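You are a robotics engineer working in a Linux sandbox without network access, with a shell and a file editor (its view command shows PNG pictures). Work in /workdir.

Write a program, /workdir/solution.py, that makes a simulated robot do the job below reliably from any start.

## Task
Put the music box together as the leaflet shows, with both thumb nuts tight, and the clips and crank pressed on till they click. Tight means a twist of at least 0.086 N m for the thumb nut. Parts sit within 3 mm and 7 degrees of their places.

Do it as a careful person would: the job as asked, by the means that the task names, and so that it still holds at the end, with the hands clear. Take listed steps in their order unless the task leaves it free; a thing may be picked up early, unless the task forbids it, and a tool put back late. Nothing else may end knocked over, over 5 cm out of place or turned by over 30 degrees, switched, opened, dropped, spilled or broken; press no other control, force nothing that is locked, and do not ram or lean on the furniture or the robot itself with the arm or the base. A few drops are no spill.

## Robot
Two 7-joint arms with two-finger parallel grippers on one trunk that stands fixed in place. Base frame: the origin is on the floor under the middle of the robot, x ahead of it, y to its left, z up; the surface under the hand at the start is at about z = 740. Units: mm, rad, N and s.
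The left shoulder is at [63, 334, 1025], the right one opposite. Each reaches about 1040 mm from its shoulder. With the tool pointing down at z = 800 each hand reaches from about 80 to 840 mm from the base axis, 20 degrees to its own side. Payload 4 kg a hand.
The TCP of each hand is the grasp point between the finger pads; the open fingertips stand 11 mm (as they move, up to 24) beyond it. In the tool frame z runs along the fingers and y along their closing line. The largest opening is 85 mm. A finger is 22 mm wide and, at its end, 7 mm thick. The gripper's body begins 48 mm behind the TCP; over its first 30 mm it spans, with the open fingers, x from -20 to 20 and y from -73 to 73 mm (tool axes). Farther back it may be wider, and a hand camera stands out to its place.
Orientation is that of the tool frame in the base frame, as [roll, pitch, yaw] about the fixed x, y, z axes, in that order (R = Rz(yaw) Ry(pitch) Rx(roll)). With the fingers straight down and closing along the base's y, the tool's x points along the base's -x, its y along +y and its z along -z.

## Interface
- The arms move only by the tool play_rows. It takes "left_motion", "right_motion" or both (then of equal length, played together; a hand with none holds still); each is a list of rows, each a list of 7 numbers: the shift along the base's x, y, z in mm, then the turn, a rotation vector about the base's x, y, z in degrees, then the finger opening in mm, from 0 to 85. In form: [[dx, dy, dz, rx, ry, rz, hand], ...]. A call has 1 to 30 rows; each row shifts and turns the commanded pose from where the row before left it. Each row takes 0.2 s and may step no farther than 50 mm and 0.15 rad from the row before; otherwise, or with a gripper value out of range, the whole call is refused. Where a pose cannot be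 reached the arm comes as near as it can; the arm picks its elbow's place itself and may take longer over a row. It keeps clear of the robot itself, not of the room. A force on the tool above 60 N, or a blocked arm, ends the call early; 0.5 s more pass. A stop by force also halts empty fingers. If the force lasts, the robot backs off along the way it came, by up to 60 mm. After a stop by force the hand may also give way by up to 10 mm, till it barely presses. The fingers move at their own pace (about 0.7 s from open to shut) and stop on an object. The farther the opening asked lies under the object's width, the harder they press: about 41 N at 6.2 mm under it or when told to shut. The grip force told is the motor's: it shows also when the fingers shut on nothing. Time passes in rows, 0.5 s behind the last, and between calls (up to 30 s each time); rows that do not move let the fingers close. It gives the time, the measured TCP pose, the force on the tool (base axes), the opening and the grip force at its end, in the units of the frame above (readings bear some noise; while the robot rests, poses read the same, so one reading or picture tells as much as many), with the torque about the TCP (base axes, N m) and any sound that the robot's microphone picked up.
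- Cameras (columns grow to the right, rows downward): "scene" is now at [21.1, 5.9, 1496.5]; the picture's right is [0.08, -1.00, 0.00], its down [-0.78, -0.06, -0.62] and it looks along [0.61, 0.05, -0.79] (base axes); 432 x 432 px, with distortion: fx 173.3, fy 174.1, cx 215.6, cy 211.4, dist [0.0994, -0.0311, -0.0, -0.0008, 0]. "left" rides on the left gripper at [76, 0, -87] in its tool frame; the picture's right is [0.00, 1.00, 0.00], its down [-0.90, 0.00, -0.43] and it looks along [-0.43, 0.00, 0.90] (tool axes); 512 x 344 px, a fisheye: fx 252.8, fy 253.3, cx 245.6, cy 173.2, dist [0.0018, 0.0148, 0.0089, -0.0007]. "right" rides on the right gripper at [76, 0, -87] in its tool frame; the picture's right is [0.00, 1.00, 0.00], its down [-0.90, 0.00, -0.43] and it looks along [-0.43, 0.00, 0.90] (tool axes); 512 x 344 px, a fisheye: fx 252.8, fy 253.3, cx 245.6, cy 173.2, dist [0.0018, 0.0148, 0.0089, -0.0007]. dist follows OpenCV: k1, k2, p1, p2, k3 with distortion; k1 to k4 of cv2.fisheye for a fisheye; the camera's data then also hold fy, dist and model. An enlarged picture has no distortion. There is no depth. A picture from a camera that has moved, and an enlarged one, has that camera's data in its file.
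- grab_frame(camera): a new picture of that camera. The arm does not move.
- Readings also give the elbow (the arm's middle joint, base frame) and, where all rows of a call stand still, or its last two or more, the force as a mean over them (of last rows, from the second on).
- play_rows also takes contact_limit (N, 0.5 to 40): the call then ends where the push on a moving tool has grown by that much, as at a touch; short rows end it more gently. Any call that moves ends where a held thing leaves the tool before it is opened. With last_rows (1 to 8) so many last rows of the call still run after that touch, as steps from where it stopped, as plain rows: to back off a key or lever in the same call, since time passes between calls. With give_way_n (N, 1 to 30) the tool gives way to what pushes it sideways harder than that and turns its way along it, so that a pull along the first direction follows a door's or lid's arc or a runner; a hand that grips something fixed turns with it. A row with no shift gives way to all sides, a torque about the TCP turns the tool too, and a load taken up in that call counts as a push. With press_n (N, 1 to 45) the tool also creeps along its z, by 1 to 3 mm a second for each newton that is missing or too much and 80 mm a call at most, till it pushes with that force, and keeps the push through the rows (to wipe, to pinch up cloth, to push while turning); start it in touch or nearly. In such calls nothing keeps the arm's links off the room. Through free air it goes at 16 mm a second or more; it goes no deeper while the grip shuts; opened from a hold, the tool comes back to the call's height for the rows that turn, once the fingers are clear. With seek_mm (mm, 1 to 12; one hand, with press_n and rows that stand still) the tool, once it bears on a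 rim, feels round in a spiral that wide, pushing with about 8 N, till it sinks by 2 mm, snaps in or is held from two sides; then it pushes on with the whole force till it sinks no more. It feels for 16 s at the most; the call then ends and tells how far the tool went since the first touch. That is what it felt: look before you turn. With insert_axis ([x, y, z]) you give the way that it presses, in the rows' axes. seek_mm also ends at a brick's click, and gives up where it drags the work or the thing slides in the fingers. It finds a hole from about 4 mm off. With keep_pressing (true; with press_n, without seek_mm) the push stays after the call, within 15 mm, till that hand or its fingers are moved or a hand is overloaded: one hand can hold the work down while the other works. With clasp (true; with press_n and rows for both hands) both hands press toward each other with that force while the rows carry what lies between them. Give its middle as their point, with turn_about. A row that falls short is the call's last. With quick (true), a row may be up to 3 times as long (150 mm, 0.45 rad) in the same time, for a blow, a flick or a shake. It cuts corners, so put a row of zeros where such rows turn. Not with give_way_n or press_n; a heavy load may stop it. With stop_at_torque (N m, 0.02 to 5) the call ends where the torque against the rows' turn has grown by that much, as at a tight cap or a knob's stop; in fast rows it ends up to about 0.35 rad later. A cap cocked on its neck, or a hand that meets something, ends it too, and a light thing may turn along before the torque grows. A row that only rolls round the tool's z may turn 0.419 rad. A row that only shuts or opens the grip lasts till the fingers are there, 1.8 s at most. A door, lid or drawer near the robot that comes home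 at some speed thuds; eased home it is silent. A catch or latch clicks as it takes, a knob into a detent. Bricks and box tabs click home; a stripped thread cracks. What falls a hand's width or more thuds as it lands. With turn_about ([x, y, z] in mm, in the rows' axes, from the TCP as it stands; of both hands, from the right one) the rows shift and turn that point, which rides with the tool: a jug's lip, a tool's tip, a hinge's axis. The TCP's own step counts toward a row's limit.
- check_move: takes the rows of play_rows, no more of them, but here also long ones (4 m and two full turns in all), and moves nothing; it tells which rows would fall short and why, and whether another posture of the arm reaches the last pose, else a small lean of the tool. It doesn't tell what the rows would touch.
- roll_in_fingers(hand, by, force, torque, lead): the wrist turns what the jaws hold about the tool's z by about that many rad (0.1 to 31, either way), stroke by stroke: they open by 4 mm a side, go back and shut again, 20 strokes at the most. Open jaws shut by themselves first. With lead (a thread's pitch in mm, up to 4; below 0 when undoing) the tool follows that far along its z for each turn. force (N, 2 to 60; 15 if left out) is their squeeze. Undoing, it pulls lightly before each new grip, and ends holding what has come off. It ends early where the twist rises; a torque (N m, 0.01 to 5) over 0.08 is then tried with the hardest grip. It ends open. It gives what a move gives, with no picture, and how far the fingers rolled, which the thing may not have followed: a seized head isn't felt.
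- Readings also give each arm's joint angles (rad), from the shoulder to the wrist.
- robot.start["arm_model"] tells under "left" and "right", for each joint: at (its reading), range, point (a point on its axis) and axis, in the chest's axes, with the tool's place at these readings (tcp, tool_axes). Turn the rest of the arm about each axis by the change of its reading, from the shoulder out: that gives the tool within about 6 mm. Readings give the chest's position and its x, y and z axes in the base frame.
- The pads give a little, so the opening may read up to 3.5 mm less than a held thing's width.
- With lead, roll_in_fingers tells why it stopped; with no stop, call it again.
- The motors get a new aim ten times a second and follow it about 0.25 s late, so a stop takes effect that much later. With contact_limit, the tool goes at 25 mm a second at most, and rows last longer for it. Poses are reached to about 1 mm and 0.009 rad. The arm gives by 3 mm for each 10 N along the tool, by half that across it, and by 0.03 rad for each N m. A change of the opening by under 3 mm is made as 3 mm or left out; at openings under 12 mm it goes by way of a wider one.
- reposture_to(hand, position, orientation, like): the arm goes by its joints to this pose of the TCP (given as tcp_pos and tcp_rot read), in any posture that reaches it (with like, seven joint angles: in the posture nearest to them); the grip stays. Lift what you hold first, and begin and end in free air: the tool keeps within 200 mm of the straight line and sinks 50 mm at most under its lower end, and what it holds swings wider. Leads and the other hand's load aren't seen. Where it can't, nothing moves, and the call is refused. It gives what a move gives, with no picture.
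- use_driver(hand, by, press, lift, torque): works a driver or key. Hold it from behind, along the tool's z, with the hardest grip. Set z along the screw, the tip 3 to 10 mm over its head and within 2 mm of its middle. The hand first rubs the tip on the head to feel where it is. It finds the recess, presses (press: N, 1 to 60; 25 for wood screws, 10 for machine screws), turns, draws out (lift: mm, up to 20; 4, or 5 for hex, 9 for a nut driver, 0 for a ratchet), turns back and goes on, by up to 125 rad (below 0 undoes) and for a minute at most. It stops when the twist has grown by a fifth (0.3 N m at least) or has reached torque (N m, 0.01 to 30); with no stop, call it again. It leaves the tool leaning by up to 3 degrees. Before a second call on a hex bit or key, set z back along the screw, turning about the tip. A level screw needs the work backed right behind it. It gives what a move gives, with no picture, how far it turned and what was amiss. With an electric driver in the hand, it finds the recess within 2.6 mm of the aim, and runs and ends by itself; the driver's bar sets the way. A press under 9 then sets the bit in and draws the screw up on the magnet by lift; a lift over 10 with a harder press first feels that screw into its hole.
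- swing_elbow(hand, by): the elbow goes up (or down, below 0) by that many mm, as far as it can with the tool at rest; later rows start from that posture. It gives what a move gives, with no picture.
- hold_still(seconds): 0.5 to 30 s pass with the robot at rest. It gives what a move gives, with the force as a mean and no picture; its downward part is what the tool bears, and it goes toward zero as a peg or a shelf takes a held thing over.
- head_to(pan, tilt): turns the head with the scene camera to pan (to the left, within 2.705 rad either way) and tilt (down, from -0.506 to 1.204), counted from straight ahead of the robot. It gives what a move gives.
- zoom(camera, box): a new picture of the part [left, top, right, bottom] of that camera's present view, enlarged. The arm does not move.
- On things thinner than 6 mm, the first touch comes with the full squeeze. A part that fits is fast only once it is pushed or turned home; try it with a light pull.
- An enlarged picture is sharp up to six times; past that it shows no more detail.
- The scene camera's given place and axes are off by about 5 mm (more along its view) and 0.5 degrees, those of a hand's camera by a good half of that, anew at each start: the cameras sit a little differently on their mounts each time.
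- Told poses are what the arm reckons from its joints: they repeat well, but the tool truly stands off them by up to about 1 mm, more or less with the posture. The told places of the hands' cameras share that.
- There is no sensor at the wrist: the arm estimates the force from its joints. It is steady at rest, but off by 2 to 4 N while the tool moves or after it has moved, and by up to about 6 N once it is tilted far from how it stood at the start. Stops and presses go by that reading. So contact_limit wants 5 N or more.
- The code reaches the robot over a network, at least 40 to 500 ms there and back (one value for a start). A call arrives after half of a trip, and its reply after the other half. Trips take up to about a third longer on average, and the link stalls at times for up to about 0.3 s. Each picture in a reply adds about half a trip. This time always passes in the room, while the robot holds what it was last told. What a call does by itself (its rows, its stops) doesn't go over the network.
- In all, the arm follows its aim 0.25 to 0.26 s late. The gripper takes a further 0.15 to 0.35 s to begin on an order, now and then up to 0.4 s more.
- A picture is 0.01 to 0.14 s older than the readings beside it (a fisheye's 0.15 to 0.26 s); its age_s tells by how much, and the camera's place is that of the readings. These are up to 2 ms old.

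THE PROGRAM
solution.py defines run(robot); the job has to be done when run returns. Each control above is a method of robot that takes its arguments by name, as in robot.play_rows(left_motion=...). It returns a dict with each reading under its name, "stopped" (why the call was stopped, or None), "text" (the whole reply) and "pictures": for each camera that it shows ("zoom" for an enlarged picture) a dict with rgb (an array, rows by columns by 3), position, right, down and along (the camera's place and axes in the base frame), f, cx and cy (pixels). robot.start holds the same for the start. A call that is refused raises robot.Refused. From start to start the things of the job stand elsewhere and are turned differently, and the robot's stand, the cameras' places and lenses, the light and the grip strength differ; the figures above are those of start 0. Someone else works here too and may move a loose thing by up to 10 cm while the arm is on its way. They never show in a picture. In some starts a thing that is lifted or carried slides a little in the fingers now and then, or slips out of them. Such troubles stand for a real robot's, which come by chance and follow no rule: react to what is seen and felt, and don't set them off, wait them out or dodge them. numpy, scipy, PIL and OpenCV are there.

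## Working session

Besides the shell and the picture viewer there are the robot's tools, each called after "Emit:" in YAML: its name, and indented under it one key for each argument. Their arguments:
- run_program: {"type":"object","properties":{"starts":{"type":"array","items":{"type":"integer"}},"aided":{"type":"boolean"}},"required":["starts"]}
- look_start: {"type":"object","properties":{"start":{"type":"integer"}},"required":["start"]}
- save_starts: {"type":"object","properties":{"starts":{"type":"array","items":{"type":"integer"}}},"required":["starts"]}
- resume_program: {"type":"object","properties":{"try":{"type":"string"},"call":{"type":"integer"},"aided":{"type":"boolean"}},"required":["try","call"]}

Start 0 reads:
t: 0.0
left_tcp_pos: [470.1, 414.8, 1062.3]
left_tcp_rot: [-3.141, 0.002, 3.141]
left_force: [0.0, 0.0, 0.0]
left_ft_torque: [0.0, 0.0, 0.0]
left_finger_gap: 85.1
left_grip_force: 0.1
left_joint angles: [0.595, 0.419, 1.203, 1.524, -0.393, 1.466, -2.522]
left_elbow: [211.9, 239.0, 1407.0]
right_tcp_pos: [373.5, -44.3, 1075.3]
right_tcp_rot: [3.142, 0.0, -3.14]
right_force: [0.0, 0.0, 0.0]
right_ft_torque: [0.0, 0.0, 0.0]
right_finger_gap: 85.1
right_grip_force: 0.0
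right_joint angles: [0.625, 0.279, -0.152, 1.44, 0.042, 1.428, 2.365]
right_elbow: [156.2, -267.1, 1429.9]
chest position: [0.0, -0.1, 1024.7]
chest axes: [[1.0, 0.0003, 0.0], [-0.0003, 1.0, 0.0], [0.0, 0.0, 1.0]]
head pan, tilt: [0.077, 0.906]
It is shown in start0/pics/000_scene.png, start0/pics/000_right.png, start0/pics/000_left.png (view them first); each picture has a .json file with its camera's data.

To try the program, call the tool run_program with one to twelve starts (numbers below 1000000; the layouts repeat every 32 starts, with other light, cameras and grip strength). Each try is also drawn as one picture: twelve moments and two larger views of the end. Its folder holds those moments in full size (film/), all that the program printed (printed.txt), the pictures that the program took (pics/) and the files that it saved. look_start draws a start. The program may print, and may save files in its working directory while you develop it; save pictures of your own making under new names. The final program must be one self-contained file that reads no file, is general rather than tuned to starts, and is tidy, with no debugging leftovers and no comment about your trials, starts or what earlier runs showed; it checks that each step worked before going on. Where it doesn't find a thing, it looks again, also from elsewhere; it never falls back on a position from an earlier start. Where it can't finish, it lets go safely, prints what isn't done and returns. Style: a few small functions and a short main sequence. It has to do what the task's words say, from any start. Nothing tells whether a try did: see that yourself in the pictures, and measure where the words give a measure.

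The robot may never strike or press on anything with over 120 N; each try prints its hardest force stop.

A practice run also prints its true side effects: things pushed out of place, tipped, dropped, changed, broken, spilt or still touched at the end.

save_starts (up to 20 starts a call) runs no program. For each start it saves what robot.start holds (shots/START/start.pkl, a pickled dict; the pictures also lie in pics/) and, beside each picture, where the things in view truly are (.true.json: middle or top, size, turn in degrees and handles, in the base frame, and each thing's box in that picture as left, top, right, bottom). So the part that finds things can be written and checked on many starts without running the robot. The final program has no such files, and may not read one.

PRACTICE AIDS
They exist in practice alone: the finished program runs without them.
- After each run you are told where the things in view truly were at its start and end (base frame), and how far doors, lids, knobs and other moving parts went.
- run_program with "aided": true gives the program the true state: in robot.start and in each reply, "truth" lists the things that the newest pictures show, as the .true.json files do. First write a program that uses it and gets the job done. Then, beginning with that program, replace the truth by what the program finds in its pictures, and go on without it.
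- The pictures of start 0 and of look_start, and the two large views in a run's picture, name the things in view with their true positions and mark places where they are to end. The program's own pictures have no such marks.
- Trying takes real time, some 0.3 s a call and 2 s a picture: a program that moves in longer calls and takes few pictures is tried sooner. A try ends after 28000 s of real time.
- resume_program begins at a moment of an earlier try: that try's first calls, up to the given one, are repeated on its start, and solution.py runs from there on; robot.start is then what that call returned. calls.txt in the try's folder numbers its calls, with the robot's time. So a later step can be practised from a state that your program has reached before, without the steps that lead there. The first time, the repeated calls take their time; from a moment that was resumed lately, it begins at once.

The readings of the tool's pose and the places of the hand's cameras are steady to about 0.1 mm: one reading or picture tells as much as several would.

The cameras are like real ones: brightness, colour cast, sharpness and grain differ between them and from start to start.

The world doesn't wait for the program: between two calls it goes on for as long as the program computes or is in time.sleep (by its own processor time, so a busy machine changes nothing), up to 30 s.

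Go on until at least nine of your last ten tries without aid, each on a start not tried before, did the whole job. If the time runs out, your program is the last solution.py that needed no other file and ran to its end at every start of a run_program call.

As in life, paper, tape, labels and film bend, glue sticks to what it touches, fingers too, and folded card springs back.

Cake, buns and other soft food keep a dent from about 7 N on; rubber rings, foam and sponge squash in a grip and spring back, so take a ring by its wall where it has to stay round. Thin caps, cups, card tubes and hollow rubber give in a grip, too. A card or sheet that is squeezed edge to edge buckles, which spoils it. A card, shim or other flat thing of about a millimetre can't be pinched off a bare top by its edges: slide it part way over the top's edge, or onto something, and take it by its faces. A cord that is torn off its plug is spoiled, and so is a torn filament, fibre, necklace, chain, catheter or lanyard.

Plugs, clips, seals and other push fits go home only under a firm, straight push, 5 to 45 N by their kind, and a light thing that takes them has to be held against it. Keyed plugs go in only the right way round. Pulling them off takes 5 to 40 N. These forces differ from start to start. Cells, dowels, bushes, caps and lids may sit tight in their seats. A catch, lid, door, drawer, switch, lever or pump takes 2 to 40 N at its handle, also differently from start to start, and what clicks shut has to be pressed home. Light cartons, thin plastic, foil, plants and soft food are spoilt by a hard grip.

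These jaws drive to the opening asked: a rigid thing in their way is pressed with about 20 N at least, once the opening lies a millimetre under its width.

```bash
cd /workdir; ls -laR . | head -50; for f in start0/pics/*.json; do echo $f; cat $f; echo; done; nproc; python3 -V
```

```text
.:
total 16
drwxr-xr-x  4 agent agent 4096 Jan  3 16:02 .
drwxr-xr-x 22 root  root  4096 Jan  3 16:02 ..
drwxr-xr-x  2 agent agent 4096 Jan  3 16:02 pics
drwxr-xr-x  3 agent agent 4096 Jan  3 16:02 start0

./pics:
total 8
drwxr-xr-x 2 agent agent 4096 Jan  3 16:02 .
drwxr-xr-x 4 agent agent 4096 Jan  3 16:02 ..

./start0:
total 12
drwxr-xr-x 3 agent agent 4096 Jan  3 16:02 .
drwxr-xr-x 4 agent agent 4096 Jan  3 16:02 ..
drwxr-xr-x 2 agent agent 4096 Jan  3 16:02 pics

./start0/pics:
total 768
drwxr-xr-x 2 agent agent   4096 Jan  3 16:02 .
drwxr-xr-x 3 agent agent   4096 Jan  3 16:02 ..
-rw-r--r-- 1 agent agent    270 Jan  1  1970 000_left.json
-rw-r--r-- 1 agent agent 259537 Jan  1  1970 000_left.png
-rw-r--r-- 1 agent agent    271 Jan  1  1970 000_right.json
-rw-r--r-- 1 agent agent 244468 Jan  1  1970 000_right.png
-rw-r--r-- 1 agent agent    269 Jan  1  1970 000_scene.json
-rw-r--r-- 1 agent agent 254529 Jan  1  1970 000_scene.png
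start0/pics/000_left.json
{"position": [393.9, 415.0, 1148.8], "right": [-0.0001, 1.0, -0.0012], "down": [0.9018, 0.0005, 0.4322], "along": [0.4322, -0.001, -0.9018], "f": 252.8, "cx": 245.6, "cy": 173.2, "fy": 253.3, "dist": [0.0018, 0.0148, 0.0089, -0.0007], "model": "fisheye", "age_s": 0.225}
start0/pics/000_right.json
{"position": [297.8, -44.3, 1161.7], "right": [-0.0012, 1.0, -0.0007], "down": [0.9025, 0.0015, 0.4307], "along": [0.4307, -0.0002, -0.9025], "f": 252.8, "cx": 245.6, "cy": 173.2, "fy": 253.3, "dist": [0.0018, 0.0148, 0.0089, -0.0007], "model": "fisheye", "age_s": 0.225}
start0/pics/000_scene.json
{"position": [21.1, 5.9, 1496.5], "right": [0.0771, -0.997, 0.0], "down": [-0.7849, -0.0607, -0.6166], "along": [0.6148, 0.0475, -0.7873], "f": 173.3, "cx": 215.6, "cy": 211.4, "fy": 174.1, "dist": [0.0994, -0.0311, -0.0, -0.0008, 0], "model": "radial", "age_s": 0.042}
2
Python 3.13.15
```

View /workdir/start0/pics/000_scene.png

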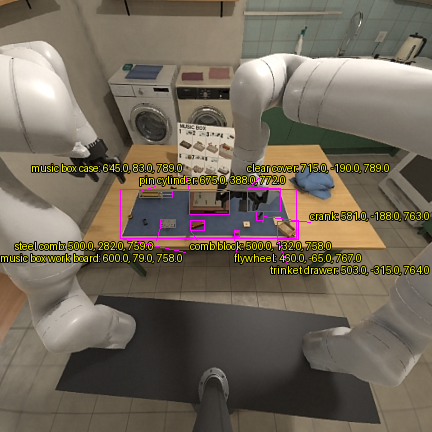

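View /workdir/start0/pics/000_right.png

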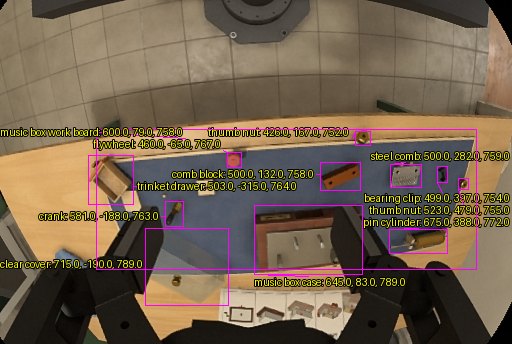

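View /workdir/start0/pics/000_left.png

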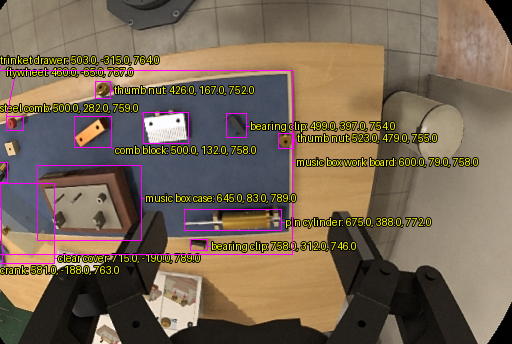

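Emit:
save_starts:
  starts: [0,1,2,3,4,5,6,7,8,9,10,11,12,13,14,15,16,17,18,19]

```text
shots/0: start.pkl, pics/000_scene.true.json, pics/000_right.true.json, pics/000_left.true.json
shots/1: start.pkl, pics/000_scene.true.json, pics/000_right.true.json, pics/000_left.true.json
shots/2: start.pkl, pics/000_scene.true.json, pics/000_right.true.json, pics/000_left.true.json
shots/3: start.pkl, pics/000_scene.true.json, pics/000_right.true.json, pics/000_left.true.json
shots/4: start.pkl, pics/000_scene.true.json, pics/000_right.true.json, pics/000_left.true.json
shots/5: start.pkl, pics/000_scene.true.json, pics/000_right.true.json, pics/000_left.true.json
shots/6: start.pkl, pics/000_scene.true.json, pics/000_right.true.json, pics/000_left.true.json
shots/7: start.pkl, pics/000_scene.true.json, pics/000_right.true.json, pics/000_left.true.json
shots/8: start.pkl, pics/000_scene.true.json, pics/000_right.true.json, pics/000_left.true.json
shots/9: start.pkl, pics/000_scene.true.json, pics/000_right.true.json, pics/000_left.true.json
shots/10: start.pkl, pics/000_scene.true.json, pics/000_right.true.json, pics/000_left.true.json
shots/11: start.pkl, pics/000_scene.true.json, pics/000_right.true.json, pics/000_left.true.json
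shots/12: start.pkl, pics/000_scene.true.json, pics/000_right.true.json, pics/000_left.true.json
shots/13: start.pkl, pics/000_scene.true.json, pics/000_right.true.json, pics/000_left.true.json
shots/14: start.pkl, pics/000_scene.true.json, pics/000_right.true.json, pics/000_left.true.json
shots/15: start.pkl, pics/000_scene.true.json, pics/000_right.true.json, pics/000_left.true.json
shots/16: start.pkl, pics/000_scene.true.json, pics/000_right.true.json, pics/000_left.true.json
shots/17: start.pkl, pics/000_scene.true.json, pics/000_right.true.json, pics/000_left.true.json
shots/18: start.pkl, pics/000_scene.true.json, pics/000_right.true.json, pics/000_left.true.json
shots/19: start.pkl, pics/000_scene.true.json, pics/000_right.true.json, pics/000_left.true.json
```

Emit:
look_start:
  start: 1

```text
t: 0.0
left_tcp_pos: [532.3, 108.7, 1016.9]
left_tcp_rot: [-3.141, 0.0, 3.14]
left_force: [0.0, 0.0, 0.0]
left_ft_torque: [0.0, 0.0, 0.0]
left_finger_gap: 85.3
left_grip_force: 0.0
left_joint angles: [0.133, 0.595, -0.562, 1.22, 0.309, 1.41, 2.478]
left_elbow: [292.1, 304.9, 1374.7]
right_tcp_pos: [549.3, -330.6, 1007.2]
right_tcp_rot: [-3.142, 0.0, 3.141]
right_force: [0.0, 0.0, 0.0]
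right_ft_torque: [0.0, 0.0, 0.0]
right_finger_gap: 85.3
right_grip_force: 0.0
right_joint angles: [0.609, 0.623, 1.089, 1.41, -0.548, 1.433, -2.669]
right_elbow: [269.9, -194.0, 1363.0]
chest position: [0.0, 0.0, 1024.9]
chest axes: [[1.0, 0.0, 0.0], [0.0, 1.0, 0.0], [0.0, 0.0, 1.0]]
head pan, tilt: [-0.155, 0.829]
pictures: runs/002_start1/pics/000_scene.png, runs/002_start1/pics/000_right.png, runs/002_start1/pics/000_left.png
```

```bash
cd /workdir; cat shots/0/pics/000_left.true.json; echo; cat shots/0/pics/000_right.true.json; echo; python3 -c "
import pickle
d=pickle.load(open('shots/0/start.pkl','rb'))
for k,v in d.items():
    if k=='pictures':
        for c,p in v.items(): print(c,{kk:(vv if kk!='rgb' else vv.shape) for kk,vv in p.items()})
    else: print(k,repr(v))
"; pip list 2>/dev/null
```

```text
{"time_s": 0.0, "things": [{"name": "pin cylinder", "centre": [675.0, 388.0, 772.0], "size": [34.0, 34.0, 183.0], "yaw": 5.0, "tilt": 90, "foot_top_z": [752.0, 792.0], "box": [184, 209, 281, 230]}, {"name": "comb block", "centre": [500.0, 132.0, 758.0], "size": [70.0, 22.0, 20.0], "yaw": 115.0, "tilt": 0, "foot_top_z": [748.0, 768.0], "box": [74, 116, 111, 147]}, {"name": "steel comb", "centre": [500.0, 282.0, 759.0], "size": [70.0, 44.0, 6.0], "yaw": -85.0, "tilt": 0, "foot_top_z": [756.0, 762.0], "box": [143, 112, 188, 143]}, {"name": "flywheel", "centre": [460.0, -65.0, 767.0], "size": [22.0, 22.0, 38.0], "yaw": -6.0, "tilt": 0, "foot_top_z": [748.0, 786.0], "box": [6, 116, 23, 130]}, {"name": "trinket drawer", "centre": [503.0, -315.0, 764.0], "size": [62.0, 84.0, 28.0], "yaw": -47.0, "tilt": 4, "foot_top_z": [747.0, 780.0], "box": [-45, 127, -20, 165]}, {"name": "clear cover", "centre": [715.0, -190.0, 789.0], "size": [178.0, 108.0, 82.0], "yaw": 52.0, "tilt":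 0, "foot_top_z": [748.0, 830.0], "box": [-16, 183, 54, 263]}, {"name": "bearing clip", "centre": [758.0, 312.0, 746.0], "size": [12.0, 34.0, 17.0], "yaw": 167.0, "tilt": 90, "foot_top_z": [740.0, 752.0], "box": [190, 239, 207, 250]}, {"name": "bearing clip", "centre": [499.0, 397.0, 754.0], "size": [12.0, 34.0, 17.0], "yaw": 124.0, "tilt": 90, "foot_top_z": [748.0, 760.0], "box": [226, 113, 246, 137]}, {"name": "thumb nut", "centre": [523.0, 479.0, 755.0], "size": [22.0, 22.0, 15.0], "yaw": 147.0, "tilt": 0, "foot_top_z": [748.0, 763.0], "box": [278, 133, 293, 148]}, {"name": "thumb nut", "centre": [426.0, 167.0, 752.0], "size": [22.0, 22.0, 15.0], "yaw": -135.0, "tilt": 38, "foot_top_z": [737.0, 767.0], "box": [95, 81, 110, 98]}, {"name": "crank", "centre": [581.0, -188.0, 763.0], "size": [16.0, 40.0, 39.0], "yaw": 55.0, "tilt": 30, "foot_top_z": [736.0, 790.0], "box": [-3, 162, 7, 182]}, {"name": "music box work board", "centre": [600.0, 79.0, 758.0], "size": [840.0, 320.0, 36.0], "yaw": -85.0, "tilt": 0, "foot_top_z": [740.0, 776.0], "box": [-32, 70, 292, 254]}, {"name": "music box case", "centre": [645.0, 83.0, 789.0], "size": [210.0, 136.0, 82.0], "yaw": -85.0, "tilt": 0, "foot_top_z": [748.0, 830.0], "box": [37, 165, 141, 240]}]}
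{"time_s": 0.0, "things": [{"name": "pin cylinder", "centre": [675.0, 388.0, 772.0], "size": [34.0, 34.0, 183.0], "yaw": 5.0, "tilt": 90, "foot_top_z": [752.0, 792.0], "box": [389, 229, 447, 253]}, {"name": "comb block", "centre": [500.0, 132.0, 758.0], "size": [70.0, 22.0, 20.0], "yaw": 115.0, "tilt": 0, "foot_top_z": [748.0, 768.0], "box": [320, 162, 360, 190]}, {"name": "steel comb", "centre": [500.0, 282.0, 759.0], "size": [70.0, 44.0, 6.0], "yaw": -85.0, "tilt": 0, "foot_top_z": [756.0, 762.0], "box": [390, 164, 421, 187]}, {"name": "flywheel", "centre": [460.0, -65.0, 767.0], "size": [22.0, 22.0, 38.0], "yaw": -6.0, "tilt": 0, "foot_top_z": [748.0, 786.0], "box": [227, 152, 241, 167]}, {"name": "trinket drawer", "centre": [503.0, -315.0, 764.0], "size": [62.0, 84.0, 28.0], "yaw": -47.0, "tilt": 4, "foot_top_z": [747.0, 780.0], "box": [88, 155, 133, 204]}, {"name": "clear cover", "centre": [715.0, -190.0, 789.0], "size": [178.0, 108.0, 82.0], "yaw": 52.0, "tilt": 0, "foot_top_z": [748.0, 830.0], "box": [145, 228, 228, 305]}, {"name": "bearing clip", "centre": [758.0, 312.0, 746.0], "size": [12.0, 34.0, 17.0], "yaw": 167.0, "tilt": 90, "foot_top_z": [740.0, 752.0]}, {"name": "bearing clip", "centre": [499.0, 397.0, 754.0], "size": [12.0, 34.0, 17.0], "yaw": 124.0, "tilt": 90, "foot_top_z": [748.0, 760.0], "box": [437, 166, 447, 182]}, {"name": "thumb nut", "centre": [523.0, 479.0, 755.0], "size": [22.0, 22.0, 15.0], "yaw": 147.0, "tilt": 0, "foot_top_z": [748.0, 763.0], "box": [458, 178, 468, 189]}, {"name": "thumb nut", "centre": [426.0, 167.0, 752.0], "size": [22.0, 22.0, 15.0], "yaw": -135.0, "tilt": 38, "foot_top_z": [737.0, 767.0], "box": [355, 131, 370, 145]}, {"name": "crank", "centre": [581.0, -188.0, 763.0], "size": [16.0, 40.0, 39.0], "yaw": 55.0, "tilt": 30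, "foot_top_z": [736.0, 790.0], "box": [165, 201, 183, 226]}, {"name": "music box work board", "centre": [600.0, 79.0, 758.0], "size": [840.0, 320.0, 36.0], "yaw": -85.0, "tilt": 0, "foot_top_z": [740.0, 776.0], "box": [96, 129, 476, 269]}, {"name": "music box case", "centre": [645.0, 83.0, 789.0], "size": [210.0, 136.0, 82.0], "yaw": -85.0, "tilt": 0, "foot_top_z": [748.0, 830.0], "box": [254, 205, 362, 274]}]}
stopped None
text 't: 0.0\nleft_tcp_pos: [470.1, 414.8, 1062.3]\nleft_tcp_rot: [-3.141, 0.002, 3.141]\nleft_force: [0.0, 0.0, 0.0]\nleft_ft_torque: [0.0, 0.0, 0.0]\nleft_finger_gap: 85.1\nleft_grip_force: 0.1\nleft_joint angles: [0.595, 0.419, 1.203, 1.524, -0.393, 1.466, -2.522]\nleft_elbow: [211.9, 239.0, 1407.0]\nright_tcp_pos: [373.5, -44.3, 1075.3]\nright_tcp_rot: [3.142, 0.0, -3.14]\nright_force: [0.0, 0.0, 0.0]\nright_ft_torque: [0.0, 0.0, 0.0]\nright_finger_gap: 85.1\nright_grip_force: 0.0\nright_joint angles: [0.625, 0.279, -0.152, 1.44, 0.042, 1.428, 2.365]\nright_elbow: [156.2, -267.1, 1429.9]\nchest position: [0.0, -0.1, 1024.7]\nchest axes: [[1.0, 0.0003, 0.0], [-0.0003, 1.0, 0.0], [0.0, 0.0, 1.0]]\nhead pan, tilt: [0.077, 0.906]'
t 0.0
left_tcp_pos [470.1, 414.8, 1062.3]
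left_tcp_rot [-3.141, 0.002, 3.141]
left_force [0.0, 0.0, 0.0]
left_ft_torque [0.0, 0.0, 0.0]
left_finger_gap 85.1
left_grip_force 0.1
left_joint angles [0.595, 0.419, 1.203, 1.524, -0.393, 1.466, -2.522]
left_elbow [211.9, 239.0, 1407.0]
right_tcp_pos [373.5, -44.3, 1075.3]
right_tcp_rot [3.142, 0.0, -3.14]
right_force [0.0, 0.0, 0.0]
right_ft_torque [0.0, 0.0, 0.0]
right_finger_gap 85.1
right_grip_force 0.0
right_joint angles [0.625, 0.279, -0.152, 1.44, 0.042, 1.428, 2.365]
right_elbow [156.2, -267.1, 1429.9]
chest position [0.0, -0.1, 1024.7]
chest axes [[1.0, 0.0003, 0.0], [-0.0003, 1.0, 0.0], [0.0, 0.0, 1.0]]
head pan, tilt [0.077, 0.906]
scene {'position': array([  21.1,    5.9, 1496.5]), 'right': array([ 0.0771, -0.997 ,  0.    ]), 'down': array([-0.7849, -0.0607, -0.6166]), 'along': array([ 0.6148,  0.0475, -0.7873]), 'f': 173.3, 'cx': 215.6, 'cy': 211.4, 'fy': 174.1, 'dist': array([ 0.0994, -0.0311, -0.    , -0.0008,  0.    ]), 'model': 'radial', 'age_s': 0.042, 'rgb': (432, 432, 3)}
right {'position': array([ 297.8,  -44.3, 1161.7]), 'right': array([-1.2e-03,  1.0e+00, -7.0e-04]), 'down': array([0.9025, 0.0015, 0.4307]), 'along': array([ 4.307e-01, -2.000e-04, -9.025e-01]), 'f': 252.8, 'cx': 245.6, 'cy': 173.2, 'fy': 253.3, 'dist': array([ 0.0018,  0.0148,  0.0089, -0.0007]), 'model': 'fisheye', 'age_s': 0.225, 'rgb': (344, 512, 3)}
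left {'position': array([ 393.9,  415. , 1148.8]), 'right': array([-1.0e-04,  1.0e+00, -1.2e-03]), 'down': array([9.018e-01, 5.000e-04, 4.322e-01]), 'along': array([ 0.4322, -0.001 , -0.9018]), 'f': 252.8, 'cx': 245.6, 'cy': 173.2, 'fy': 253.3, 'dist': array([ 0.0018,  0.0148,  0.0089, -0.0007]), 'model': 'fisheye', 'age_s': 0.225, 'rgb': (344, 512, 3)}
arm_model {'left': {'at': [0.59586, 0.41923, 1.20323, 1.52402, -0.39305, 1.4659, -2.52235], 'range': [[-3.05433, 3.05433], [-2.19911, 2.19911], [-3.05433, 3.05433], [0.03491, 2.53073], [-3.05433, 3.05433], [-2.04204, 2.04204], [-3.05433, 3.05433]], 'point': [[60.0, 330.0, -128.4], [63.0, 334.4, 0.0], [137.5, 291.7, 192.2], [211.6, 238.6, 381.9], [383.7, 353.9, 357.9], [469.6, 414.9, 346.9], [470.0, 414.7, 179.5]], 'axis': [[0.0, 0.0, -1.0], [0.5612, 0.8276, 0.0], [0.337, -0.2285, 0.9134], [-0.5037, 0.7758, 0.3799], [0.8103, 0.5768, -0.1035], [-0.58, 0.8146, -0.0012], [0.0017, -0.0003, -1.0]], 'slides': [False, False, False, False, False, False, False], 'tcp': [470.3, 414.6, 37.4], 'tool_axes': [[-1.0, 0.0005, -0.0017], [0.0005, 1.0, -0.0003], [0.0017, -0.0003, -1.0]]}, 'right': {'at': [0.6243, 0.27855, -0.15219, 1.43902, 0.04206, 1.42716, 2.36562], 'range': [[-3.05433, 3.05433], [-2.19911, 2.19911], [-3.05433, 3.05433], [0.03491, 2.53073], [-3.05433, 3.05433], [-2.04204, 2.04204], [-3.05433, 3.05433]], 'point': [[60.0, -330.0, -128.4], [63.1, -334.4, 0.0], [113.8, -305.7, 202.3], [156.3, -267.4, 404.8], [299.0, -118.2, 375.3], [373.6, -44.6, 360.1], [373.5, -44.4, 192.6]], 'axis': [[0.0, 0.0, 1.0], [-0.5845, 0.8114, 0.0], [-0.2231, -0.1607, -0.9615], [-0.696, 0.7169, 0.0417], [-0.7059, -0.6937, 0.1431], [-0.7009, 0.7133, 0.0001], [0.0, -0.0001, 1.0]], 'slides': [False, False, False, False, False, False, False], 'tcp': [373.5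, -44.4, 50.6], 'tool_axes': [[-1.0, -0.0007, 0.0], [-0.0007, 1.0, 0.0001], [0.0, 0.0001, -1.0]]}}
```

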